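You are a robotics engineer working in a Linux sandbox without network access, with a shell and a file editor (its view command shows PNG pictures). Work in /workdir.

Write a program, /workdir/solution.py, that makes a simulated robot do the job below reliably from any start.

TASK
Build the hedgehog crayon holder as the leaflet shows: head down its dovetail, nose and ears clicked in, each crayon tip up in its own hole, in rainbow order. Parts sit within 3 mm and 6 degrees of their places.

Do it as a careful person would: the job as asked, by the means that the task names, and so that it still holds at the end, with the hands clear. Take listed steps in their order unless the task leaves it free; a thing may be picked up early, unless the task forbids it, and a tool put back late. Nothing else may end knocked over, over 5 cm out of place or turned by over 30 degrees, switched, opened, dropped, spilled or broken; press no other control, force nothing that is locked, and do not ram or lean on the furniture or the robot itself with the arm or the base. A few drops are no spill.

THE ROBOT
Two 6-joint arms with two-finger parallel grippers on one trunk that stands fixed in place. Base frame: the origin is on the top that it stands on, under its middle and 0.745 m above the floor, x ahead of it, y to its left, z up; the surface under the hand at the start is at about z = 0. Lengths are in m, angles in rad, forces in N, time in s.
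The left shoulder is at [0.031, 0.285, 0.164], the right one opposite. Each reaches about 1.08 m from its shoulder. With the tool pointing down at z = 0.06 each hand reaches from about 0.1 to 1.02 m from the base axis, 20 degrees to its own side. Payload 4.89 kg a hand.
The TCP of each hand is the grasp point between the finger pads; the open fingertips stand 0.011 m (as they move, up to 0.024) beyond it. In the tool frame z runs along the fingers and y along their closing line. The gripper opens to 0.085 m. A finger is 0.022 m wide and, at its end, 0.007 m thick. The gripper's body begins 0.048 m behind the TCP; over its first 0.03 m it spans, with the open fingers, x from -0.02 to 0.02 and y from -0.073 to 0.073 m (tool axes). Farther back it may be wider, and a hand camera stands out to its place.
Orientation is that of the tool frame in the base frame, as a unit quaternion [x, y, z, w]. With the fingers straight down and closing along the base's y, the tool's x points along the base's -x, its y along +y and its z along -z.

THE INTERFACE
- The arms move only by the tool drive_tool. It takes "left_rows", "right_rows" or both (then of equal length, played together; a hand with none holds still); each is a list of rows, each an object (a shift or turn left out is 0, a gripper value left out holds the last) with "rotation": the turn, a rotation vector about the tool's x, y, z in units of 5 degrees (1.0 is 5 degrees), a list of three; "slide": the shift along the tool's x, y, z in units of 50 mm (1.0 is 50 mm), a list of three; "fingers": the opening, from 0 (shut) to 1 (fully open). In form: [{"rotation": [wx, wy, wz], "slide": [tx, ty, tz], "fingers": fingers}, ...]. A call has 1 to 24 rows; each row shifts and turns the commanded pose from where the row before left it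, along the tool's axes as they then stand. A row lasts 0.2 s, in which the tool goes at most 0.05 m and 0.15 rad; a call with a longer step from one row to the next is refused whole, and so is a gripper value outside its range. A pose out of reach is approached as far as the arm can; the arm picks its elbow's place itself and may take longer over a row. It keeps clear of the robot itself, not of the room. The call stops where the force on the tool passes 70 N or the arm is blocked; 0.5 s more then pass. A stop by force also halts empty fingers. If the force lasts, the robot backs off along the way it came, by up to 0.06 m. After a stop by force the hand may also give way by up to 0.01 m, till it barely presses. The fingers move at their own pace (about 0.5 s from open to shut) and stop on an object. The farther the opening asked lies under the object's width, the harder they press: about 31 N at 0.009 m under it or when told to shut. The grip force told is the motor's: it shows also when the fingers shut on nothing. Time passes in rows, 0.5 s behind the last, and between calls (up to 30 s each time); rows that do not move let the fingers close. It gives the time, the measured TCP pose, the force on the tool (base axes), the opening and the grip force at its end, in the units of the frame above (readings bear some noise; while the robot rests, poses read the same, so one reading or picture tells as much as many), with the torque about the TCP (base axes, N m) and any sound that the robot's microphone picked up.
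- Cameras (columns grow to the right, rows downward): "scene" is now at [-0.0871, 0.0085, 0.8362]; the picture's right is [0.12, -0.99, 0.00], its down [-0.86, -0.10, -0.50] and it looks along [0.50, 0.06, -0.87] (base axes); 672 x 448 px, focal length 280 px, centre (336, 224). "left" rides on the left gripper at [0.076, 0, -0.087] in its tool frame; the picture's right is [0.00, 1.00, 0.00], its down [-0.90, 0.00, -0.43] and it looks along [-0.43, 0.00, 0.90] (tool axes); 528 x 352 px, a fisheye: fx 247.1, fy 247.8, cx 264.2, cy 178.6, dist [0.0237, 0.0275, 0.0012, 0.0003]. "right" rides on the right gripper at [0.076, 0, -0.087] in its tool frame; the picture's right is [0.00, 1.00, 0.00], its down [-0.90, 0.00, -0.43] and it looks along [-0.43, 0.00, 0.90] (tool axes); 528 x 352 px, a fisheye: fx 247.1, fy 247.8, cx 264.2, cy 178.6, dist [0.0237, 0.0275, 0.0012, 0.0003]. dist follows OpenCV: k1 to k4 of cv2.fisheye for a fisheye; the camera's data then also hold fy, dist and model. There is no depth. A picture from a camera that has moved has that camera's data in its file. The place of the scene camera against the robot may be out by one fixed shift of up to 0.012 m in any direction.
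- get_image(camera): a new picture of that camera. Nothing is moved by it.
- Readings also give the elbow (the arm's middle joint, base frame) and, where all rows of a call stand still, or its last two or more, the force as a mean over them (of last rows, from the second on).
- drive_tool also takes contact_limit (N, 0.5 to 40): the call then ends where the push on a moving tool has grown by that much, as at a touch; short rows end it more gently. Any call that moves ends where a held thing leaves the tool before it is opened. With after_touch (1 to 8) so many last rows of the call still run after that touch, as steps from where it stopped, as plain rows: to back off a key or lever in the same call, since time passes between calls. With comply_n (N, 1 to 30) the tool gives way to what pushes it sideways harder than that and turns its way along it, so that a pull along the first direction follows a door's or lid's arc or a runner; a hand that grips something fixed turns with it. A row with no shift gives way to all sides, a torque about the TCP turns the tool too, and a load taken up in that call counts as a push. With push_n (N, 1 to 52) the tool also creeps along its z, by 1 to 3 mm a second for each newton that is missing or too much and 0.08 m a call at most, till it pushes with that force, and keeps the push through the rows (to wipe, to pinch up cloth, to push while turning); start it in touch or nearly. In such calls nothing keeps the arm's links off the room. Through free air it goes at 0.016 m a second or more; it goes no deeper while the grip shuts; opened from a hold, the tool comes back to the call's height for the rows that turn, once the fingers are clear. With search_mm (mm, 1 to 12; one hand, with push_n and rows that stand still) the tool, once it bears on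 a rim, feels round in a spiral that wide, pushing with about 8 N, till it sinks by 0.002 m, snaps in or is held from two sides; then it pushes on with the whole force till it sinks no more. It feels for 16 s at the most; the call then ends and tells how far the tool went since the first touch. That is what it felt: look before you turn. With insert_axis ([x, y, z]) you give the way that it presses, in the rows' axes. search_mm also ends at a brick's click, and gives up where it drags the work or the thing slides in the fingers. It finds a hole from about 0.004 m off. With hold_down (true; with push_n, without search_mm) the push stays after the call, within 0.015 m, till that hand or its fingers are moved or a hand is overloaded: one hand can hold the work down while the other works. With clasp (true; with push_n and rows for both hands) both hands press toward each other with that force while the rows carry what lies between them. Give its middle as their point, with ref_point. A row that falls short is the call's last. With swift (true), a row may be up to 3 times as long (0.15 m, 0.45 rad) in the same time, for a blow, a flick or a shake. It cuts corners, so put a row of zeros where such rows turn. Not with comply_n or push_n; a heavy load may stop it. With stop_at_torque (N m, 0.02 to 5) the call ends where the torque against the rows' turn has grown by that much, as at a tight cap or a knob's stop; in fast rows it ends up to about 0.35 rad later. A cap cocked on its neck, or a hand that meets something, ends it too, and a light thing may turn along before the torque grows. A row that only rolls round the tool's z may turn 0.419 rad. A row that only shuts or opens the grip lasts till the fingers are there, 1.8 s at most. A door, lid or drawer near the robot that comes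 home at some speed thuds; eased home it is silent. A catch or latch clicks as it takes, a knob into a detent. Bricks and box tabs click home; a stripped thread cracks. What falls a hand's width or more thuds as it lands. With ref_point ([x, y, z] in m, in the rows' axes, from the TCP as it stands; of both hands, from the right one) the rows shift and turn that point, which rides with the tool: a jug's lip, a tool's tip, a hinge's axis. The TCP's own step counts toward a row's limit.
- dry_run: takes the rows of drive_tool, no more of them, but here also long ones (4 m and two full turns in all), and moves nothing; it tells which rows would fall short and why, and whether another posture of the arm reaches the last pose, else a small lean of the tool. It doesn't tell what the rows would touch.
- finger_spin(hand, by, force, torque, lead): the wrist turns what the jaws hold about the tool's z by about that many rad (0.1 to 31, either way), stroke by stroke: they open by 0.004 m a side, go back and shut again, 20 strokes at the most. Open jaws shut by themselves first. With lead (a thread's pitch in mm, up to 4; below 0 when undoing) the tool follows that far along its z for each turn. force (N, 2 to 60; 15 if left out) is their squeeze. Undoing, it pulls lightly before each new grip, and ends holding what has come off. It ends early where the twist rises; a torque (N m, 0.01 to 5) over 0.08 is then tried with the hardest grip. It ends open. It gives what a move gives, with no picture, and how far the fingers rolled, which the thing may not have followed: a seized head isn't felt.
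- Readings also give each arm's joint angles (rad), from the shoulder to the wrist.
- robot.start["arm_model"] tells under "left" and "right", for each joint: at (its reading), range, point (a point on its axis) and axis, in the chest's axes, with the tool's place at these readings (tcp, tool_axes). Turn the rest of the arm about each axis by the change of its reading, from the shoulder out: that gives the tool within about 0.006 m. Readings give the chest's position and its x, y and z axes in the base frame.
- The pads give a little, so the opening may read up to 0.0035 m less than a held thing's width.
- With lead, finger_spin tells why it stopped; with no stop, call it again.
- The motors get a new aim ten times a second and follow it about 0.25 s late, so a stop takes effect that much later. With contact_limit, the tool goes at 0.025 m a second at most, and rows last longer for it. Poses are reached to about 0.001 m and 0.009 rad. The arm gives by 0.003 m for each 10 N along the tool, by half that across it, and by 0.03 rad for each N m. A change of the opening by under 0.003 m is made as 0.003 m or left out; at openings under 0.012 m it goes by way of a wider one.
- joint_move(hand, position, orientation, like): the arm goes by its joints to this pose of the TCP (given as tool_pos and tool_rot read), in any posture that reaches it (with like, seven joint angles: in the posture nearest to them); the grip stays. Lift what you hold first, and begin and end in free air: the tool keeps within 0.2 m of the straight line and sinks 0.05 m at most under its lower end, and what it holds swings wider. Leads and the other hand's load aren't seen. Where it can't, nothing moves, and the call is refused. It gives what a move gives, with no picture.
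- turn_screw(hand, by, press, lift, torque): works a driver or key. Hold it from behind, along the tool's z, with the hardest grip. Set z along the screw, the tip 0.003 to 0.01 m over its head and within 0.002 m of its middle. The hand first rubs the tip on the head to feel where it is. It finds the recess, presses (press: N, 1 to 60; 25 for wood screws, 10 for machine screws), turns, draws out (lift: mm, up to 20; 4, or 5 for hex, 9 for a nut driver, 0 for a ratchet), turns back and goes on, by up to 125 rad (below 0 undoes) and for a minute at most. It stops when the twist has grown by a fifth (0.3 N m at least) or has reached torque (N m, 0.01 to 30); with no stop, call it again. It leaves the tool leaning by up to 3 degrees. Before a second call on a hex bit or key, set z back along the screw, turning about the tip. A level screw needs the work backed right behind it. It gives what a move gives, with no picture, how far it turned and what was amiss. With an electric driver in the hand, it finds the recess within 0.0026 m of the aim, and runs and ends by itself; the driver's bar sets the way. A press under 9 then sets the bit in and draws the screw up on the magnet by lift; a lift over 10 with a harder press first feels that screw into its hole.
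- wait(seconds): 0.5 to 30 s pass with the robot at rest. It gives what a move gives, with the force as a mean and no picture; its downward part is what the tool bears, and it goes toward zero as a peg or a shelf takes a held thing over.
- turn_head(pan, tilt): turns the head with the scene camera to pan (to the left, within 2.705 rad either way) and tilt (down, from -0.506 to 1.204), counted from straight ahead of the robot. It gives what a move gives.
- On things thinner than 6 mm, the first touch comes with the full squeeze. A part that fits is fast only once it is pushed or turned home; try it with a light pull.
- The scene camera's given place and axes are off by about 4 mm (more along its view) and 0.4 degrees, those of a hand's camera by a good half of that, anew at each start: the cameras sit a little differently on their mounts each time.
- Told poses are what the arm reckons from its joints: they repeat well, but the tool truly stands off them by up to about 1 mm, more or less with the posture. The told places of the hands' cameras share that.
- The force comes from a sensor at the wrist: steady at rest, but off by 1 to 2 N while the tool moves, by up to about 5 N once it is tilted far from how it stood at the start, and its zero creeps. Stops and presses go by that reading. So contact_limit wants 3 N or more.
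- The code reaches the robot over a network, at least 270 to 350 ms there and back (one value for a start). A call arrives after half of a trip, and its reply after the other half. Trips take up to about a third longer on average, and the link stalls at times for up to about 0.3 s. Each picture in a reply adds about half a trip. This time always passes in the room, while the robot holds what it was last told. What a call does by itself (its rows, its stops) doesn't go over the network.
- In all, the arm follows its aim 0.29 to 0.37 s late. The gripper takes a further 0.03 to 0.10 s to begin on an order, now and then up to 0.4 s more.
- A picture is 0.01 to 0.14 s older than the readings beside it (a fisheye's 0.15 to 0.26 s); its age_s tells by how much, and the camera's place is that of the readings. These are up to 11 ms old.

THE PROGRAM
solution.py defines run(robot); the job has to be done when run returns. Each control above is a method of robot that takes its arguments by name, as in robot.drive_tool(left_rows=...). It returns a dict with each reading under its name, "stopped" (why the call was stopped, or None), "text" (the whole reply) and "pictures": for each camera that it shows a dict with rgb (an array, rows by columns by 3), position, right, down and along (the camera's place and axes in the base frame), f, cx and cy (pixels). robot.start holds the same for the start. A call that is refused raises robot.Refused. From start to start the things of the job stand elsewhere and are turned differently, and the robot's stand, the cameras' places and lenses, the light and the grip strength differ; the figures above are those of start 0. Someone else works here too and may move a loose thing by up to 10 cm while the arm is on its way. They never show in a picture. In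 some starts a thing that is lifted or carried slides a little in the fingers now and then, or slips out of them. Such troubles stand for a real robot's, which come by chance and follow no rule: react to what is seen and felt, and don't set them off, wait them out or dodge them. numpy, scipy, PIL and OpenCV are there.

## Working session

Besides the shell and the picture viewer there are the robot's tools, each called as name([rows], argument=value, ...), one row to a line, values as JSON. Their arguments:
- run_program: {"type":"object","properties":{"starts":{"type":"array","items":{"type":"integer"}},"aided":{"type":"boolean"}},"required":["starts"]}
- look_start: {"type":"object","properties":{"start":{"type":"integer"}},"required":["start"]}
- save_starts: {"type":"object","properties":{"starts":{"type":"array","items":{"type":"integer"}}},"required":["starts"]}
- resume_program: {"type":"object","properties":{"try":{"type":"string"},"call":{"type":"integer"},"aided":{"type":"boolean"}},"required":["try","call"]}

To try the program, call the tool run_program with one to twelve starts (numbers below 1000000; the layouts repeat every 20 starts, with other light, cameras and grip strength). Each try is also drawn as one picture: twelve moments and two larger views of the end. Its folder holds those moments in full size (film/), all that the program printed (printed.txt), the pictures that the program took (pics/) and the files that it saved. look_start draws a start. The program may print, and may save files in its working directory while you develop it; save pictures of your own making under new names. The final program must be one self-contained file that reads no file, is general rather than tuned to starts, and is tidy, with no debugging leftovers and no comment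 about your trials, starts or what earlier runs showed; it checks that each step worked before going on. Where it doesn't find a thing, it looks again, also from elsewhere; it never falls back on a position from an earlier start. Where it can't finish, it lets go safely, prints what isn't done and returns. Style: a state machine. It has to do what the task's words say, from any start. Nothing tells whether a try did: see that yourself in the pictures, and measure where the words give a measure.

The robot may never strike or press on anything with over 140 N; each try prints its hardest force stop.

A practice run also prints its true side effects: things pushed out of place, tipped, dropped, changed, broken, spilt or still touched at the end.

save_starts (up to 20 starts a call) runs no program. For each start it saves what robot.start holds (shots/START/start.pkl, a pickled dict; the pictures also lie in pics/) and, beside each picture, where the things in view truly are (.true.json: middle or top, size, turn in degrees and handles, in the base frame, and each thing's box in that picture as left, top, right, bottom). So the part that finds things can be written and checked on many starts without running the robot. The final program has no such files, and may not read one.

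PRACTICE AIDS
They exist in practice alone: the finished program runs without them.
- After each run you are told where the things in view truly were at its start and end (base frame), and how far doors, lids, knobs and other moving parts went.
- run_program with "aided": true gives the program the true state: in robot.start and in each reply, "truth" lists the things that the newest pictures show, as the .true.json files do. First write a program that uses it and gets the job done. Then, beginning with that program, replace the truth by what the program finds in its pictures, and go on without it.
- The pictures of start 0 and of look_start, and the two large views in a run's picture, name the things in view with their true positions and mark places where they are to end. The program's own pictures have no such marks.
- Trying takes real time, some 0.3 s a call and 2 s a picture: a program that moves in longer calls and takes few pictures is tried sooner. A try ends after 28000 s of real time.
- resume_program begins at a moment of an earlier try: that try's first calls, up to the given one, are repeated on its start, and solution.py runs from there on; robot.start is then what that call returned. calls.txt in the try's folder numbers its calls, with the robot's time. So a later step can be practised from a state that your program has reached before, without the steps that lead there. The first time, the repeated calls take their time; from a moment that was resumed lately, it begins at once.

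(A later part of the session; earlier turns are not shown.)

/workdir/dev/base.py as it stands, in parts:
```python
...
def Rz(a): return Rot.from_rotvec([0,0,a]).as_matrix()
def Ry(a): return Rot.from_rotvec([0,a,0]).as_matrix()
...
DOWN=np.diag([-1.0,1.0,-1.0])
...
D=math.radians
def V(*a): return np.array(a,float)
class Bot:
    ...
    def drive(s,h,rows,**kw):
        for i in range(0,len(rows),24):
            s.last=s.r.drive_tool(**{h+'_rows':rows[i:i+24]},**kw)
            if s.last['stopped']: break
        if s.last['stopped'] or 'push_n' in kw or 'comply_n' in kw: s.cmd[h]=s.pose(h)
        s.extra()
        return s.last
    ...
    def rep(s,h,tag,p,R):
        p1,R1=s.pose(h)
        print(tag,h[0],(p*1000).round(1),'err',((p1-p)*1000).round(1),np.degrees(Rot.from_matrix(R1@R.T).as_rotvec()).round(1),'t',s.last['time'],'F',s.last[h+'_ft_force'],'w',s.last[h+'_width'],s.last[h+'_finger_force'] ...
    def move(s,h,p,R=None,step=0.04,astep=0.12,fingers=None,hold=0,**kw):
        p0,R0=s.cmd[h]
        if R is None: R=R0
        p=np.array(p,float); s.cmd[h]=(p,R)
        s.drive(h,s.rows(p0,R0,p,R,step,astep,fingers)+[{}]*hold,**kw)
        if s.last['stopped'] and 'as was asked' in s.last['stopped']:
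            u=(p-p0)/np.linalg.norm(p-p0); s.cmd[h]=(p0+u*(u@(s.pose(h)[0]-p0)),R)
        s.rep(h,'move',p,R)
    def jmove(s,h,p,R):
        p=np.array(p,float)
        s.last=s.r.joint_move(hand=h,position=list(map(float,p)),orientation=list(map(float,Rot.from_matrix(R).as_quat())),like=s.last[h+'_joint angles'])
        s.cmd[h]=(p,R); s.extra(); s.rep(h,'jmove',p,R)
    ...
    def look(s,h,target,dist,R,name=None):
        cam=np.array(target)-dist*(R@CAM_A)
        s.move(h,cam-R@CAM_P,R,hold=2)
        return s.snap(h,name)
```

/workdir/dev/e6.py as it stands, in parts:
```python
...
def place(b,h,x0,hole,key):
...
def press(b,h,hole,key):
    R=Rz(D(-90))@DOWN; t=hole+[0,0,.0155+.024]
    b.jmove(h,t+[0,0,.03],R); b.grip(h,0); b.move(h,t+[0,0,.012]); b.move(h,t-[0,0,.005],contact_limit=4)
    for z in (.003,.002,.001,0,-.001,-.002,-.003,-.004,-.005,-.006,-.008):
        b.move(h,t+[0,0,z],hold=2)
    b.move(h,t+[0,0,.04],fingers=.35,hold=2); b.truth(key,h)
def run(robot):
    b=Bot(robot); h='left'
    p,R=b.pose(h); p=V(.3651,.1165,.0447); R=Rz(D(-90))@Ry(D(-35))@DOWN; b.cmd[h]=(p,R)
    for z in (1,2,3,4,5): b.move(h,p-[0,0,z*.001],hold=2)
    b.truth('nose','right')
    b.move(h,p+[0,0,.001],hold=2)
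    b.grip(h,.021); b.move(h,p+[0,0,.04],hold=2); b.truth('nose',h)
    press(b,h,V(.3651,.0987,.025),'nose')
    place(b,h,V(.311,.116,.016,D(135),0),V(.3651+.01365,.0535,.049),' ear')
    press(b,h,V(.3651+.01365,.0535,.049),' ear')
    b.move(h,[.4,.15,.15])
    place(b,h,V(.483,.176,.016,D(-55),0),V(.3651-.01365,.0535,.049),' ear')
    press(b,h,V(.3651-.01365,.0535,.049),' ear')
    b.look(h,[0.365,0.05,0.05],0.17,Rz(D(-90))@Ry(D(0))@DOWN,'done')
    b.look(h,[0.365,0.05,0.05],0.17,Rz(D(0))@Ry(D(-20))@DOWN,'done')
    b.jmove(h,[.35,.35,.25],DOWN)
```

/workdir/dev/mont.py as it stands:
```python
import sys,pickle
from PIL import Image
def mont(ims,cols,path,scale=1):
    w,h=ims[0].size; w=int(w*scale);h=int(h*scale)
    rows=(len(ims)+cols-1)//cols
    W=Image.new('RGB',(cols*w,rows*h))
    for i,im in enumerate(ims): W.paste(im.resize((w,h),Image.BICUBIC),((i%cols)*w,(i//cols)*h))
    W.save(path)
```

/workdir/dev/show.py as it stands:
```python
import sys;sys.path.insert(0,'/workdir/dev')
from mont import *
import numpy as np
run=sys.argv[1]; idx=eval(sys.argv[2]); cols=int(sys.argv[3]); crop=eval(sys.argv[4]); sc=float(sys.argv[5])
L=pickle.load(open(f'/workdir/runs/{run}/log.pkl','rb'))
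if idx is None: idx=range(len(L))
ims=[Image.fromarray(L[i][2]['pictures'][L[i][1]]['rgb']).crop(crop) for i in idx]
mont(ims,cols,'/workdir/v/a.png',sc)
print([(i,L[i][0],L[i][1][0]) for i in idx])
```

```bash
cd /workdir && cut -c1-170 runs/008_start0/printed.txt | awk '{print}' | grep -v '^grip' | sed -e 's/\[[-0-9. ]*\] t / t /' | head -120
```

```text
move l [365.1 116.5  43.7] err [ 0.5 -0.2  3. ]  t 107.5 F [-4.8, -1.6, 12.3] w 0.0144 30.5
move l [365.1 116.5  42.7] err [ 0.5 -0.2  3.9]  t 109.1 F [-3.5, -1.6, 14.3] w 0.0144 30.7
move l [365.1 116.5  41.7] err [ 0.5 -0.1  4.7]  t 110.7 F [-3.9, -1.6, 16.5] w 0.0144 30.8
   >> heard: snap
move l [365.1 116.5  40.7] err [ 0.4 -0.1  5. ]  t 112.3 F [-5.1, -1.8, 16.8] w 0.0144 31.4
move l [365.1 116.5  39.7] err [ 0.5 -0.1  6. ]  t 113.8 F [-4.1, -2.2, 16.4] w 0.0144 30.7
   TRUE hedgehog nose [0.366, 0.099, 0.028] 90.0 0 [0.015, 0.041]
move l [365.1 116.5  45.7] err [ 0.  -0.3  0.3]  t 116.0 F [-2.2, -2.2, 2.4] w 0.0144 30.9
move l [365.1 116.5  84.7] err [ 0.1 -0.4 -0.2]  t 118.9 F [-2.5, -2.1, 1.6] w 0.0216 0.0
   TRUE hedgehog nose [0.365, 0.099, 0.028] 90.0 0 [0.015, 0.041]
jmove l [365.1  98.7  94.5] err [ 0.1  0.3 -0.2]  t 121.3 F [-1.3, 0.0, -0.1] w 0.0216 0.0
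move l [365.1  98.7  76.5] err [-0.6  0.  -0.1]  t 123.8 F [-0.9, 0.1, 0.5] w 0.0 22.0
   >> stopped in row 1 (left hand): touch
move l [365.1  98.7  59.5] err [0.  0.3 5.4]  t 125.6 F [-1.0, -0.1, 1.2] w 0.0 21.1
move l [365.1  98.7  67.5] err [ 0.   0.2 -0.6]  t 127.2 F [-0.9, -0.1, 0.0] w 0.0 22.4
move l [365.1  98.7  66.5] err [0.  0.2 0.4]  t 128.8 F [-1.2, 0.0, 0.0] w 0.0 22.2
move l [365.1  98.7  65.5] err [0.  0.1 0.5]  t 130.3 F [-1.5, -0.2, 0.4] w 0.0 22.0
move l [365.1  98.7  64.5] err [-0.2  0.2  0.4]  t 131.9 F [-1.2, -0.1, 0.8] w 0.0 21.9
move l [365.1  98.7  63.5] err [-0.1  0.1  1.2]  t 133.4 F [-1.5, 0.2, 3.0] w 0.0 20.8
move l [365.1  98.7  62.5] err [-0.1  0.1  2.1]  t 135.0 F [-2.1, 0.5, 5.9] w 0.0 21.3
move l [365.1  98.7  61.5] err [0.1 0.1 3. ]  t 136.6 F [-2.8, 0.9, 8.0] w 0.0 21.1
move l [365.1  98.7  60.5] err [0.3 0.  3.9]  t 138.2 F [-3.5, 1.1, 11.2] w 0.0 20.9
move l [365.1  98.7  59.5] err [0.6 0.  5. ]  t 139.7 F [-4.5, 1.4, 14.4] w 0.0 21.1
move l [365.1  98.7  58.5] err [ 0.5 -0.2  5.9]  t 141.3 F [-2.6, 2.1, 16.8] w 0.0 20.9
move l [365.1  98.7  56.5] err [ 0.6 -0.3  7.9]  t 142.9 F [-3.4, 3.2, 21.5] w 0.0 20.6
move l [365.1  98.7 104.5] err [-0.3  0.2 -0. ]  t 144.7 F [-1.0, -0.1, -1.2] w 0.03 0.0
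   TRUE hedgehog nose [0.366, 0.098, 0.028] 89.0 0 [0.015, 0.041]
jmove l [311. 116.  85.] err [0.5 0.3 1. ]  t 150.5 F [-1.3, -2.4, 2.3] w 0.0308 0.0
peg [303.01 110.84  16.  ] [182.6  -0. ] 0.35
move l [303.  110.8  55.5] err [-0.3 -2.3  4.2]  t 155.5 F [-3.3, -12.2, 11.0] w 0.0676 6.2
   >> stopped in row 1 (left hand): touch
move l [303.  110.8  35.5] err [-0.4 -1.5 24.6]  t 156.9 F [-0.7, -1.6, 9.5] w 0.0687 6.0
   >> stopped in row 3 (left hand): the held thing left the tool; the commanded pose is now the measured one
move l [303.  110.8 105.5] err [ -0.    0.1 -15.1]  t 164.2 F [-1.4, -0.8, -1.0] w 0.0136 12.3
jmove l [400.  250.  105.5] err [0.  0.  0.3]  t 169.0 F [-1.0, 0.0, -0.4] w 0.0 24.8
move l [400.  250.   45.5] err [-0.3 -0.3  0.2]  t 170.3 F [-0.6, -0.3, 0.4] w 0.0 24.7
move l [400.  250.   33.5] err [-0.3 -0.2  0.3]  t 171.9 F [-1.4, 0.1, 1.6] w 0.0 25.1
move l [400.  250.   85.5] err [-0.4 -0.1 -0.1]  t 174.6 F [-0.9, -0.2, -0.3] w 0.028 0.1
jmove l [410. 250.  60.] err [-0.2  0.1 -0.1]  t 176.8 F [-1.8, 2.2, -4.1] w 0.028 0.0
peg [398.91 249.14  16.  ] [-3.  0.] 0.08
   >> the left wrist leant on something, up to 10 N
move l [413.5 248.4  53.4] err [ 0.1 -0.3  0.4]  t 179.9 F [-1.1, 2.3, -3.5] w 0.028 0.0
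move l [413.5 248.4  33.4] err [ 0.  -0.5  0.2]  t 181.7 F [-1.6, 1.9, -2.9] w 0.028 0.0
in tool [-2.   0.5 28. ] [-0.573 -0.001 -0.819]
move l [413.5 248.4 113.4] err [-0.2 -0.4 -0. ]  t 185.2 F [-1.7, 2.5, -4.2] w 0.0 25.1
jmove l [378.2  71.2 130.7] err [0.4 0.3 0.4]  t 187.8 F [-1.4, -1.5, 1.7] w 0.0 25.0
move l [378.2  71.2  85.7] err [-0.2 -0.3 -0. ]  t 189.7 F [-1.9, -1.7, 1.6] w 0.0 25.3
move l [378.2  71.2  70.7] err [ 0.2 -0.5  0.3]  t 192.2 F [-2.4, -1.9, 2.4] w 0.0 25.0
   TRUE hedgehog ear [0.293, 0.19, 0.017] 92.0 90 [0.007, 0.027]
   TRUE hedgehog ear [0.47, 0.225, 0.017] -150.0 90 [0.008, 0.025]
move l [378.2  71.2 110.7] err [-0.2 -0.5 -0.1]  t 195.9 F [-2.1, -2.1, 1.3] w 0.0209 0.1
   TRUE hedgehog ear [0.293, 0.19, 0.017] 92.0 90 [0.007, 0.027]
   TRUE hedgehog ear [0.47, 0.225, 0.017] -150.0 90 [0.008, 0.025]
jmove l [378.8  53.5 118.5] err [-0.   0.2  0.2]  t 198.3 F [-0.9, -0.2, -0.3] w 0.0209 0.0
move l [378.8  53.5 100.5] err [ 0.2  0.2 -0.3]  t 200.9 F [-1.0, -0.2, 0.2] w 0.0 24.9
move l [378.8  53.5  83.5] err [ 0.5 -0.1  0.2]  t 202.5 F [-1.7, 0.1, 1.1] w 0.0 24.8
move l [378.8  53.5  91.5] err [ 0.2  0.  -0.1]  t 204.1 F [-1.4, 0.2, -0.2] w 0.0 25.1
move l [378.8  53.5  90.5] err [ 0.2  0.3 -0.3]  t 205.7 F [-0.8, 0.6, 0.2] w 0.0 25.1
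move l [378.8  53.5  89.5] err [ 0.5  0.  -0.3]  t 207.2 F [-1.0, 0.6, 0.2] w 0.0 24.6
move l [378.8  53.5  88.5] err [ 0.1  0.1 -0.3]  t 208.8 F [-0.8, 0.1, 0.4] w 0.0 24.9
move l [378.8  53.5  87.5] err [-0.   0.  -0.3]  t 210.4 F [-1.1, -0.3, 0.2] w 0.0 24.9
move l [378.8  53.5  86.5] err [ 0.1 -0.1 -0.2]  t 212.0 F [-0.8, -0.4, 0.0] w 0.0 24.6
move l [378.8  53.5  85.5] err [ 0.2 -0.1 -0.4]  t 213.5 F [-1.1, -0.2, 0.2] w 0.0 24.9
move l [378.8  53.5  84.5] err [ 0.3  0.1 -0.1]  t 215.1 F [-1.2, -0.3, 0.4] w 0.0 24.9
move l [378.8  53.5  83.5] err [ 0.1 -0.2 -0.3]  t 216.7 F [-0.9, -0.2, 0.4] w 0.0 25.0
move l [378.8  53.5  82.5] err [ 0.1  0.1 -0.4]  t 218.2 F [-0.9, 0.0, 0.2] w 0.0 25.2
move l [378.8  53.5  80.5] err [-0.  -0.1 -0.4]  t 219.8 F [-0.1, 0.0, 0.4] w 0.0 25.1
move l [378.8  53.5 128.5] err [-0.1  0.1 -0.3]  t 221.6 F [-0.8, -0.4, -0.6] w 0.03 0.1
   TRUE hedgehog ear [0.293, 0.19, 0.017] 92.0 90 [0.007, 0.027]
   TRUE hedgehog ear [0.47, 0.225, 0.017] -150.0 90 [0.008, 0.025]
move l [400. 150. 150.] err [-0.6  0.3  0.3]  t 223.7 F [-1.4, -1.1, 0.4] w 0.03 0.0
jmove l [483. 176.  85.] err [ 0.3 -0.3 -0.3]  t 225.4 F [-1.2, -0.1, 0.5] w 0.03 0.0
peg [486.55 180.14  16.  ] [-60.8  -0. ] 0.12
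move l [486.6 180.1  55.5] err [-0.1 -0.  -0.7]  t 228.7 F [-1.5, 0.1, 0.6] w 0.03 0.1
move l [486.6 180.1  35.5] err [-0.6 -0.   0. ]  t 230.5 F [-1.1, 0.6, 0.7] w 0.03 0.1
move l [486.6 180.1 105.5] err [-0.2  0.1 -0.1]  t 233.6 F [-1.9, 0.2, -0.1] w 0.0 24.8
jmove l [400.  250.  105.5] err [-0.2  0.5  0.2]  t 235.8 F [-0.4, -0.3, 0.4] w 0.0 25.2
move l [400.  250.   45.5] err [-0.4  0.2  0. ]  t 237.2 F [-0.7, 0.1, 0.9] w 0.0 24.8
move l [400.  250.   33.5] err [-0.2  0.2  0.1]  t 238.7 F [-1.4, 0.0, 0.9] w 0.0 25.1
move l [400.  250.   85.5] err [-0.4  0.1  0.2]  t 241.4 F [-1.3, 0.7, -0.1] w 0.028 0.0
jmove l [410. 250.  60.] err [-0.4 -0.4 -0.4]  t 243.7 F [-2.5, 2.0, -3.2] w 0.028 0.0
peg [399.48 248.13  16.  ] [-12.3   0. ] 0.09
   >> the left wrist leant on something, up to 35 N
   >> stops so far: 1
   >> stopped in row 2 (left hand): the arm was blocked; the commanded pose is now the measured one
move l [413.7 245.   53.4] err [-0.6  0.7  1.3]  t 247.1 F [-1.4, 2.0, -3.5] w 0.028 0.0
   >> the left wrist leant on something, up to 15 N
   >> stops so far: 1
   >> stopped in row 1 (left hand): touch
move l [413.7 245.   33.4] err [-0.2  0.3  4.2]  t 249.1 F [-1.7, 1.8, -3.9] w 0.028 0.1
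   >> stops so far: 1
in tool [-5.5  0.6 29.8] [-0.573 -0.04  -0.818]
   >> stops so far: 1
move l [413.7 245.  113.4] err [-0.   0.4  0.1]  t 252.6 F [-1.5, 2.3, -5.0] w 0.0 24.8
   >> stops so far: 1
jmove l [350.8  75.1 130.3] err [-0.1  0.1 -0.1]  t 255.3 F [-2.5, -1.7, 1.5] w 0.0 25.4
   >> stops so far: 1
move l [350.8  75.1  85.3] err [-0.1 -0.2 -0.2]  t 257.1 F [-1.9, -1.6, 1.9] w 0.0 25.3
   >> stops so far: 1
move l [350.8  75.1  70.3] err [-0.  -0.3 -0.1]  t 259.6 F [-2.3, -1.9, 2.3] w 0.0 25.0
   TRUE hedgehog ear [0.293, 0.19, 0.017] 92.0 90 [0.007, 0.027]
   TRUE hedgehog ear [0.47, 0.225, 0.017] -150.0 90 [0.008, 0.025]
   >> stops so far: 1
   >> stops so far: 1
move l [350.8  75.1 110.3] err [-0.5 -0.2 -0.3]  t 263.3 F [-2.2, -2.3, 1.2] w 0.0209 0.0
   TRUE hedgehog ear [0.293, 0.19, 0.017] 92.0 90 [0.007, 0.027]
   TRUE hedgehog ear [0.47, 0.225, 0.017] -150.0 90 [0.008, 0.025]
   >> stops so far: 1
jmove l [351.4  53.5 118.5] err [-0.1 -0.6  0. ]  t 265.6 F [-1.6, 0.0, -0.7] w 0.0209 0.0
   >> stops so far: 1
   >> stops so far: 1
move l [351.4  53.5 100.5] err [-0.2 -0.5  0.1]  t 268.2 F [-1.1, -0.3, 1.5] w 0.0 25.0
   >> stops so far: 1
move l [351.4  53.5  83.5] err [-0.1 -0.1 -0.1]  t 269.8 F [-2.0, -0.6, 0.8] w 0.0 24.7
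   >> stops so far: 1
move l [351.4  53.5  91.5] err [-0.1 -0.2 -0.2]  t 271.4 F [-0.5, 0.0, 0.1] w 0.0 25.1
   >> stops so far: 1
move l [351.4  53.5  90.5] err [-0.  -0.3 -0.3]  t 273.0 F [-0.6, -0.3, 0.6] w 0.0 24.2
   >> stops so far: 1
move l [351.4  53.5  89.5] err [-0.2 -0.3 -0.5]  t 274.5 F [-0.7, -0.2, 0.3] w 0.0 25.1
```

```bash
cd /workdir && python3 dev/show.py 008_start0 "[2,3,4,5]" 2 "(0,0,528,352)" 1.3; sed -n 95,110p runs/008_start0/calls.txt | tr '\n' ';'; ls runs/008_start0/film; python3 -c "
import pickle
L=pickle.load(open('runs/008_start0/log.pkl','rb'))
for i in (2,3,4):
    print(L[i][2]['state']['time'],L[i][2]['state']['left_joint angles'],L[i][2]['state']['left_tool_rot'])
    for t in L[i][2]['truth']:
        if 'crayon' not in t['name']: print('  ',t['name'],t['centre'],t['yaw'])
"
```

```text
[(2, 'nose', 'l'), (3, 'peg', 'l'), (4, 'peg', 'l'), (5, 'over', 'l')]
95 135.0 s drive_tool;96 136.6 s drive_tool;97 138.2 s drive_tool;98 139.7 s drive_tool;99 141.3 s drive_tool;100 142.9 s drive_tool;101 144.7 s drive_tool;102 145.0 s get_image;103 150.5 s joint_move;104 151.9 s wait;105 152.2 s get_image;106 155.5 s drive_tool;107 156.9 s drive_tool;108 162.9 s drive_tool;109 164.2 s drive_tool;110 169.0 s joint_move;00_43s.png
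01_60s.png
02_71s.png
03_88s.png
04_105s.png
05_124s.png
06_140s.png
07_172s.png
08_203s.png
09_239s.png
10_267s.png
11_299s.png
144.7 [0.504, 0.033, 0.0, 2.206, 2.239, 1.571, -1.065] [0.706, 0.708, 0.001, 0.001]
   hedgehog head [0.365, 0.071, 0.029] -90.0
   hedgehog nose [0.366, 0.098, 0.028] 89.0
   hedgehog ear [0.313, 0.114, 0.016] 139.0
   hedgehog ear [0.48, 0.18, 0.016] -59.0
   hedgehog body [0.365, -0.028, 0.038] -90.0
   hedgehog kit board [0.345, 0.0, 0.013] -90.0
   hedgehog leaflet [0.638, -0.001, 0.133] -89.0
151.9 [0.532, 0.372, 0.0, 1.831, -0.937, -1.571, -0.257] [0.923, -0.384, 0.0, 0.0]
   hedgehog head [0.404, 0.184, 0.029] -143.0
   hedgehog nose [0.426, 0.2, 0.028] 37.0
   hedgehog ear [0.293, 0.187, 0.017] 91.0
   hedgehog ear [0.47, 0.22, 0.017] -150.0
   hedgehog body [0.324, 0.125, 0.038] -144.0
   hedgehog kit board [0.34, 0.049, 0.013] -91.0
   hedgehog leaflet [0.638, -0.001, 0.133] -89.0
178.2 [0.066, 0.501, 0.0, 1.782, 1.323, 1.52, 0.037] [0.002, 0.887, 0.002, -0.462]
   hedgehog head [0.405, 0.189, 0.029] -143.0
   hedgehog nose [0.427, 0.205, 0.028] 37.0
   hedgehog ear [0.293, 0.19, 0.017] 92.0
   hedgehog ear [0.47, 0.225, 0.017] -150.0
   hedgehog body [0.325, 0.13, 0.038] -144.0
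   hedgehog kit board [0.341, 0.054, 0.013] -91.0
   hedgehog leaflet [0.638, -0.001, 0.133] -89.0
```

View /workdir/v/a.png

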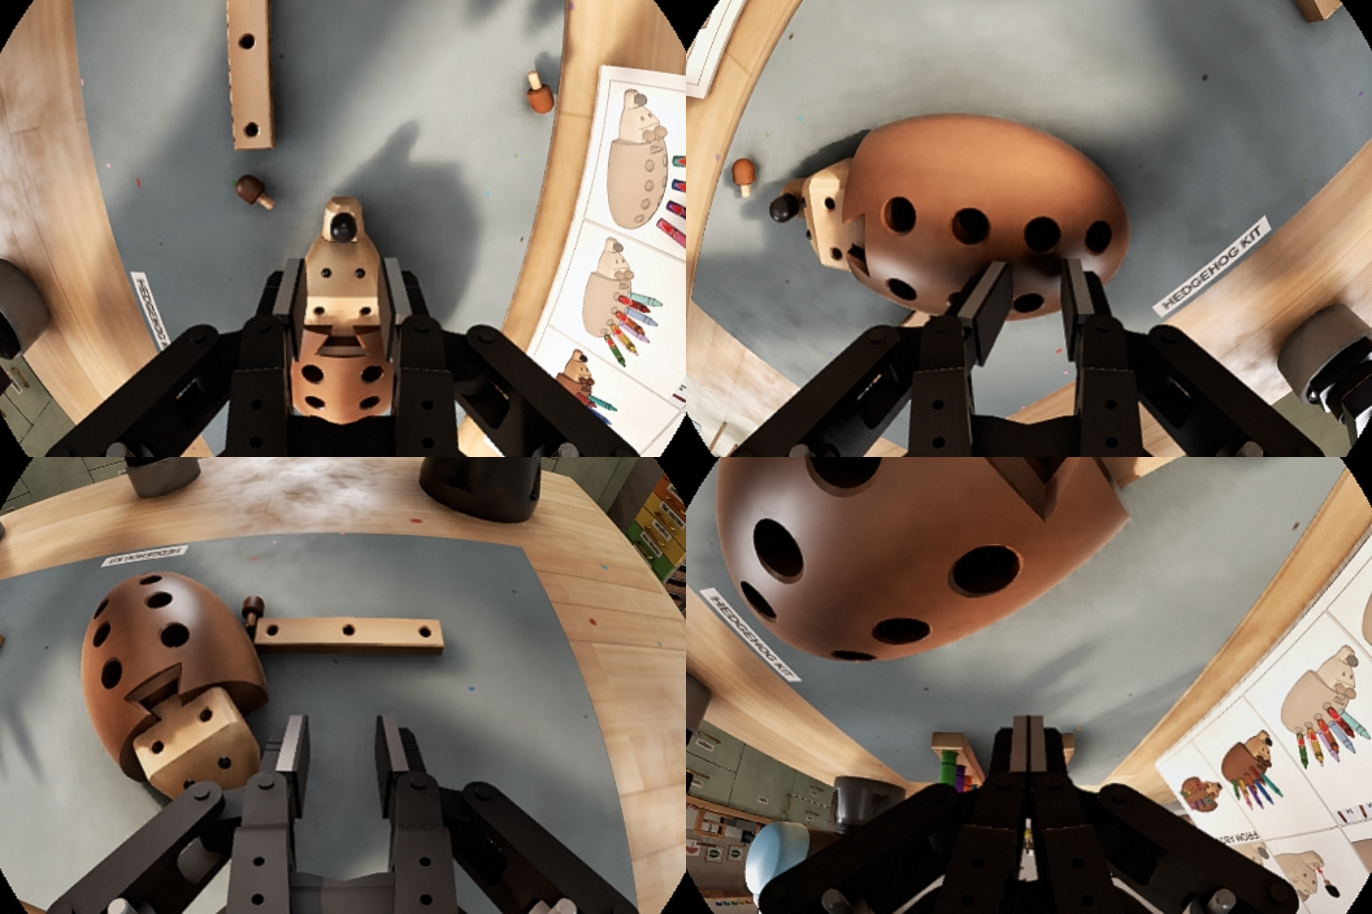

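```bash
cd /workdir && cat >> dev/base.py <<'E'

def rotvec(v): return Rot.from_rotvec(v).as_matrix()
def logrot(R): return Rot.from_matrix(R).as_rotvec()
def swing_to(axis):
    c=np.cross([0,0,1],axis); n=np.linalg.norm(c)
    return c/n*math.atan2(n,axis[2]) if n>1e-9 else np.zeros(3)
class Kin:
    def __init__(s,start,h):
        m=start['arm_model'][h]; j=[0,1,3,4,5,6]; s.j=j
        o=np.array(start['chest position']); s.h=h
        s.at=np.array(m['at'])[j]; s.rng=np.array(m['range'])[j]; s.pt=np.array(m['point'])[j]+o
        s.ax=np.array(m['axis'])[j]; s.ax/=np.linalg.norm(s.ax,axis=1)[:,None]
        s.tcp=np.array(m['tcp'])+o; s.R=np.array(m['tool_axes']).T
    def fk(s,q):
        R=np.eye(3);t=np.zeros(3);P=[];A=[]
        Rs=Rot.from_rotvec(s.ax*(q-s.at)[:,None]).as_matrix()
        for i in range(6):
            P.append(R@s.pt[i]+t);A.append(R@s.ax[i])
            t=t+R@(s.pt[i]-Rs[i]@s.pt[i]);R=R@Rs[i]
        return R@s.tcp+t,R@s.R,np.array(P),np.array(A)
    def ik(s,p,R,q):
        q=q.copy()
        for _ in range(40):
            p1,R1,P,A=s.fk(q); e=np.r_[p-p1,logrot(R@R1.T)]
            if np.abs(e).max()<1e-4: return q
            J=np.r_[np.cross(A,p1-P).T,A.T]; d=np.linalg.solve(J.T@J+1e-5*np.eye(6),J.T@e)
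            q+=d*min(1,0.4/np.abs(d).max())
    def yaw(s,q): return q[5]-q[0] if s.h=='left' else q[0]-q[5]
def split(R,near):
    sw=swing_to(-R[:,2]); M=rotvec(-sw)@R@DOWN; y=math.atan2(M[1,0],M[0,0])
    return sw,y+2*np.pi*round((near-y)/2/np.pi)
def go(s,h,p,R,fingers=None,hold=0):
    if not hasattr(s,'kin'): s.kin={}
    k=s.kin.get(h) or s.kin.setdefault(h,Kin(START,h))
    q0=np.array(s.last[h+'_joint angles'])[k.j]; p=np.array(p,float); p0,R0=s.cmd[h]
    q=k.ik(p,R,q0); q[5]=(q[5]+np.pi)%(2*np.pi)-np.pi
    assert (q>k.rng[:,0]).all() and (q<k.rng[:,1]).all(),q
    s0,y0=split(R0,k.yaw(q0)); s1,y1=split(R,k.yaw(q))
    n=max(1,math.ceil(np.linalg.norm(p-p0)/.04),math.ceil((np.linalg.norm(s1-s0)+abs(y1-y0))/.13))
    rows=[]
    for i in range(1,n+1):
        f=i/n; pi=s.cmd[h][0]+(p-s.cmd[h][0])*f; Ri=rotvec(s0+(s1-s0)*f)@Rz(y0+(y1-y0)*f)@DOWN
        rows+=s.rows(p0,R0,pi,Ri,1,1,fingers); p0,R0=pi,Ri
    s.cmd[h]=(p,R); s.drive(h,rows+[{}]*hold); s.rep(h,'go',p,R)
Bot.jmove=go
E
python3 - <<'E'
import pickle
d=pickle.load(open('shots/0/start.pkl','rb'))
open('dev/start0.py','w').write('START='+repr({k:d[k] for k in ('arm_model','chest position')})+'\n')
s=open('dev/e6.py').read()
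s=s[:s.index('def run')].replace("for z in (.003,.002,.001,0,-.001,-.002,-.003,-.004,-.005,-.006,-.008):","for z in (.002,0,-.002,-.004,-.006,-.008):")
s+='''
def run(robot):
    b=Bot(robot); h='left'
    b.move(h,[.34,.11,.14])
    place(b,h,V(.311,.116,.016,D(135),0),V(.3651+.01365,.0535,.049),' ear')
    press(b,h,V(.3651+.01365,.0535,.049),' ear')
    b.move(h,[.4,.15,.15])
    place(b,h,V(.483,.176,.016,D(-55),0),V(.3651-.01365,.0535,.049),' ear')
    press(b,h,V(.3651-.01365,.0535,.049),' ear')
    b.look(h,[0.365,0.05,0.05],0.17,Rz(D(-90))@Ry(D(0))@DOWN,'done')
    b.look(h,[0.365,0.05,0.05],0.17,Rz(D(0))@Ry(D(-20))@DOWN,'done')
    b.jmove(h,[.35,.35,.25],DOWN)
'''
open('dev/e7.py','w').write(s)
E
cat dev/base.py dev/start0.py dev/vis0.py dev/e7.py > solution.py
```

```text
(no output)
```

resume_program(try="008_start0", call=102, aided=true)

```text
start 0: the program ran to its end; ended at 288 s after 86 calls; force stops 0; side effects: none; picture: runs/009_start0/film.png
truly, at the start (base frame, m): hedgehog head middle [0.389, 0.122, 0.029], turned 57.0 degrees; red jumbo crayon middle [0.41, -0.202, 0.053], turned -90.0 degrees; orange jumbo crayon middle [0.31, -0.248, 0.053], turned -90.0 degrees; yellow jumbo crayon middle [0.41, -0.294, 0.053], turned -90.0 degrees; green jumbo crayon middle [0.31, -0.156, 0.053], turned -90.0 degrees; teal jumbo crayon middle [0.31, -0.294, 0.053], turned -90.0 degrees; blue jumbo crayon middle [0.41, -0.248, 0.053], turned -90.0 degrees; purple jumbo crayon middle [0.31, -0.202, 0.053], turned -90.0 degrees; pink jumbo crayon middle [0.41, -0.156, 0.053], turned -90.0 degrees; hedgehog nose middle [0.305, 0.341, 0.016], turned 93.0 degrees; hedgehog ear middle [0.313, 0.114, 0.016], turned 139.0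 degrees; hedgehog ear middle [0.48, 0.18, 0.016], turned -58.0 degrees; hedgehog leaflet middle [0.638, 0.0, 0.133], turned -89.0 degrees; hedgehog body middle [0.365, -0.029, 0.038], turned -90.0 degrees
truly, at the end (base frame, m): hedgehog head middle [0.365, 0.07, 0.029], turned -90.0 degrees; red jumbo crayon middle [0.41, -0.202, 0.053], turned -90.0 degrees; orange jumbo crayon middle [0.31, -0.248, 0.053], turned -90.0 degrees; yellow jumbo crayon middle [0.41, -0.294, 0.053], turned -90.0 degrees; green jumbo crayon middle [0.31, -0.156, 0.053], turned -90.0 degrees; teal jumbo crayon middle [0.31, -0.294, 0.053], turned -90.0 degrees; blue jumbo crayon middle [0.41, -0.248, 0.053], turned -90.0 degrees; purple jumbo crayon middle [0.31, -0.202, 0.053], turned -90.0 degrees; pink jumbo crayon middle [0.41, -0.156, 0.053], turned -90.0 degrees; hedgehog nose middle [0.365, 0.098, 0.028], turned 90.0 degrees; hedgehog ear middle [0.314, 0.113, 0.016], turned -33.0 degrees; hedgehog ear middle [0.352, 0.053, 0.052], turned 90.0 degrees; hedgehog body middle [0.365, -0.028, 0.038], turned -90.0 degrees; hedgehog kit board middle [0.345, 0.0, 0.013], turned -90.0 degrees; hedgehog leaflet middle [0.639, -0.007, 0.133], turned -89.0 degrees
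2 -0.   9.4] [-0.1  0.2 -0. ] t 255.9 F [-1.4, -1.8, 2.1] w 0.0144 30.7
   TRUE hedgehog ear [0.314, 0.113, 0.016] -31.0 90 [0.009, 0.024]
   TRUE hedgehog ear [0.352, 0.054, 0.06] 90.0 1 [0.047, 0.074]
   >> stops so far: 1
grip l [352.   70.9  79.2] err [-0.3 -0.   0.2] [-0.1  0.2 -0. ] t 258.2 F [-1.3, -2.0, 2.4] w 0.0216 0.1
   >> stops so far: 1
move l [352.   70.9 109.8] err [-0.4 -0.   1. ] [-0.1  0.2 -0. ] t 259.8 F [-2.0, -1.8, 1.5] w 0.0216 0.1
   TRUE hedgehog ear [0.314, 0.113, 0.016] -33.0 90 [0.009, 0.024]
   TRUE hedgehog ear [0.351, 0.053, 0.053] 89.0 0 [0.04, 0.066]
   >> stops so far: 1
go l [351.4  53.5 118.5] err [0.3 0.2 1.2] [0.2 0.  0.2] t 262.3 F [-1.2, 0.4, 0.1] w 0.0216 0.0
   >> stops so far: 1
grip l [351.4  53.5 118.5] err [0.3 0.4 1. ] [0.  0.  0.2] t 263.7 F [-1.4, 0.2, 0.1] w 0.0 21.9
   >> stops so far: 1
move l [351.4  53.5 100.5] err [-0.2  0.5  0.7] [0.1 0.1 0.2] t 264.9 F [-1.6, -0.5, 0.8] w 0.0 22.2
   >> stops so far: 1
   >> stopped in row 1 (left hand): touch
move l [351.4  53.5  83.5] err [-0.1  0.5  6.4] [0.  0.  0.2] t 266.6 F [-1.7, -0.1, 1.4] w 0.0 21.3
   >> stops so far: 1
move l [351.4  53.5  90.5] err [-0.   0.5 -0.6] [0.  0.  0.2] t 268.2 F [-1.6, -0.2, 1.1] w 0.0 21.4
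   >> stops so far: 1
move l [351.4  53.5  88.5] err [0.  0.4 1.3] [0.  0.  0.2] t 269.7 F [-1.5, 0.1, 2.8] w 0.0 20.7
   >> stops so far: 1
move l [351.4  53.5  86.5] err [0.4 0.2 3. ] [0.  0.  0.2] t 271.3 F [-2.1, 0.2, 7.8] w 0.0 21.0
   >> stops so far: 1
move l [351.4  53.5  84.5] err [ 1.  -0.4  5.1] [-0.1 -0.1  0.2] t 272.9 F [-3.0, 1.1, 12.9] w 0.0 21.3
   >> heard: snap
   >> stops so far: 1
move l [351.4  53.5  82.5] err [ 0.4 -0.3  6. ] [-0.1 -0.1  0.2] t 274.4 F [-3.1, 3.0, 16.9] w 0.0 20.9
   >> stops so far: 1
move l [351.4  53.5  80.5] err [ 0.5 -0.2  7.9] [-0.2 -0.1  0.2] t 276.0 F [-4.9, 0.9, 21.7] w 0.0 21.2
   >> stops so far: 1
move l [351.4  53.5 128.5] err [-0.3 -0.1 -0.2] [-0.2 -0.1  0.2] t 277.8 F [-0.8, -0.2, 0.2] w 0.03 0.0
   TRUE hedgehog ear [0.314, 0.113, 0.016] -33.0 90 [0.009, 0.024]
   TRUE hedgehog ear [0.352, 0.053, 0.052] 90.0 0 [0.039, 0.065]
   >> stops so far: 1
move l [365.   47.2 116.4] err [-0.1  0.1  0.3] [-0.2 -0.1  0.2] t 279.9 F [-1.2, 0.2, 0.8] w 0.03 0.1
   >> stops so far: 1
move l [344.9  50.  113.4] err [0.3 0.3 0.5] [-0.1  0.1  0.3] t 284.6 F [-1.5, -1.7, 2.2] w 0.03 0.1
   >> stops so far: 1
go l [350. 350. 250.] err [-0.5 -0.3  0.2] [-0.2 -0.1  0. ] t 288.1 F [-1.1, -0.3, 0.0] w 0.03 0.0
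```

```bash
cd /workdir && tail -1 runs/009_start0/calls.txt; cut -c1-170 runs/009_start0/printed.txt | sed -e 's/\[[-0-9. ]*\] t / t /' | grep -v '^go' | sed -n '1,48p'
```

```text
188 288.1 s drive_tool
move l [340. 110. 140.] err [ 0.  -0.1  0.3]  t 146.6 F [-1.1, -0.4, 0.1] w 0.03 0.1
peg [309.63 117.34  16.  ] [140.2  -0. ] 0.34
move l [309.6 117.3  55.5] err [ 0.7 -0.3 -0.4]  t 157.9 F [-1.3, -0.2, 1.0] w 0.03 0.0
   >> stopped in row 1 (left hand): touch
move l [309.6 117.3  35.5] err [-0.  -0.4  6.3]  t 159.7 F [-0.9, 0.3, -0.5] w 0.03 0.0
grip l [309.6 117.3  41.8] err [ 1.2 -1.   5.2]  t 161.1 F [-3.0, 0.9, 14.5] w 0.0 21.2
   >> stopped in row 3 (left hand): the held thing left the tool; the commanded pose is now the measured one
move l [309.6 117.3 105.5] err [  0.2   0.1 -23.2]  t 162.4 F [-0.7, -0.2, -0.5] w 0.0 25.4
move l [400.  250.   45.5] err [ 0.  -0.7 -0.5]  t 168.6 F [-2.0, 0.5, 0.2] w 0.0 25.2
move l [400.  250.   33.5] err [-0.1 -0.7 -0.2]  t 170.1 F [-0.9, -0.4, 0.3] w 0.0 25.3
grip l [400.  250.   33.5] err [-0.1 -0.7 -0.2]  t 171.4 F [-0.8, -0.3, 0.2] w 0.028 0.1
move l [400.  250.   85.5] err [ 0.1 -0.7 -0.7]  t 172.8 F [-0.4, 0.0, -0.3] w 0.028 0.0
peg [402.67 249.65  16.  ] [-8.  0.] 0.08
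   >> the left wrist leant on something, up to 20 N
   >> stops so far: 1
   >> stopped in row 2 (left hand): the arm was blocked; the commanded pose is now the measured one
move l [417.1 247.6  53.4] err [-5.   0.7  4.4]  t 178.6 F [-2.1, 1.6, -3.7] w 0.028 0.0
   >> the left wrist leant on something, up to 4 N
   >> stops so far: 1
move l [417.1 247.6  33.4] err [-0.8  0.2 -0. ]  t 180.6 F [-2.1, 1.7, -3.2] w 0.028 0.0
   >> stops so far: 1
grip l [417.1 247.6  33.4] err [-0.8  0.1  0.1]  t 181.9 F [-2.3, 1.8, -2.9] w 0.0 25.1
in tool [-2.5  2.2 27. ] [-0.571 -0.106 -0.814]
   >> stops so far: 1
move l [417.1 247.6 113.4] err [-0.   0.2 -0.2]  t 184.1 F [-2.8, 1.7, -4.7] w 0.0 24.6
   >> stops so far: 1
   >> stops so far: 1
move l [376.5  71.   84.7] err [-0.   0.4  0.5]  t 191.0 F [-2.4, -1.4, 2.3] w 0.0 25.7
   >> stops so far: 1
   >> stopped in row 5 (left hand): touch
move l [376.5  71.   69.7] err [0.1 0.6 2.9]  t 193.7 F [-2.0, -2.1, 2.9] w 0.0 25.1
   TRUE hedgehog ear [0.314, 0.113, 0.016] -32.0 90 [0.009, 0.024]
   TRUE hedgehog ear [0.48, 0.18, 0.016] -59.0 90 [0.009, 0.024]
   >> stops so far: 1
grip l [376.5  71.   72.6] err [0.1 0.6 0.1]  t 195.7 F [-1.7, -2.2, 2.8] w 0.0209 0.1
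   >> stops so far: 1
move l [376.5  71.  109.7] err [-0.   0.3  0.2]  t 197.2 F [-2.5, -3.1, 1.0] w 0.0209 0.0
   TRUE hedgehog ear [0.314, 0.113, 0.016] -32.0 90 [0.009, 0.024]
   TRUE hedgehog ear [0.48, 0.18, 0.016] -59.0 90 [0.009, 0.024]
   >> stops so far: 1
   >> stops so far: 1
grip l [378.8  53.5 118.5] err [-0.4  0.1  0.2]  t 201.1 F [-1.3, 0.4, -0.2] w 0.0 24.9
   >> stops so far: 1
move l [378.8  53.5 100.5] err [-0.5  0.1  0.7]  t 202.3 F [-1.1, -0.5, 1.0] w 0.0 25.0
   >> stops so far: 1
move l [378.8  53.5  83.5] err [-0.4 -0.3  0.4]  t 203.9 F [-1.6, 0.0, 0.5] w 0.0 25.5
   >> stops so far: 1
move l [378.8  53.5  90.5] err [-0.4  0.1 -0.2]  t 205.5 F [-1.4, -0.4, 0.3] w 0.0 24.8
```

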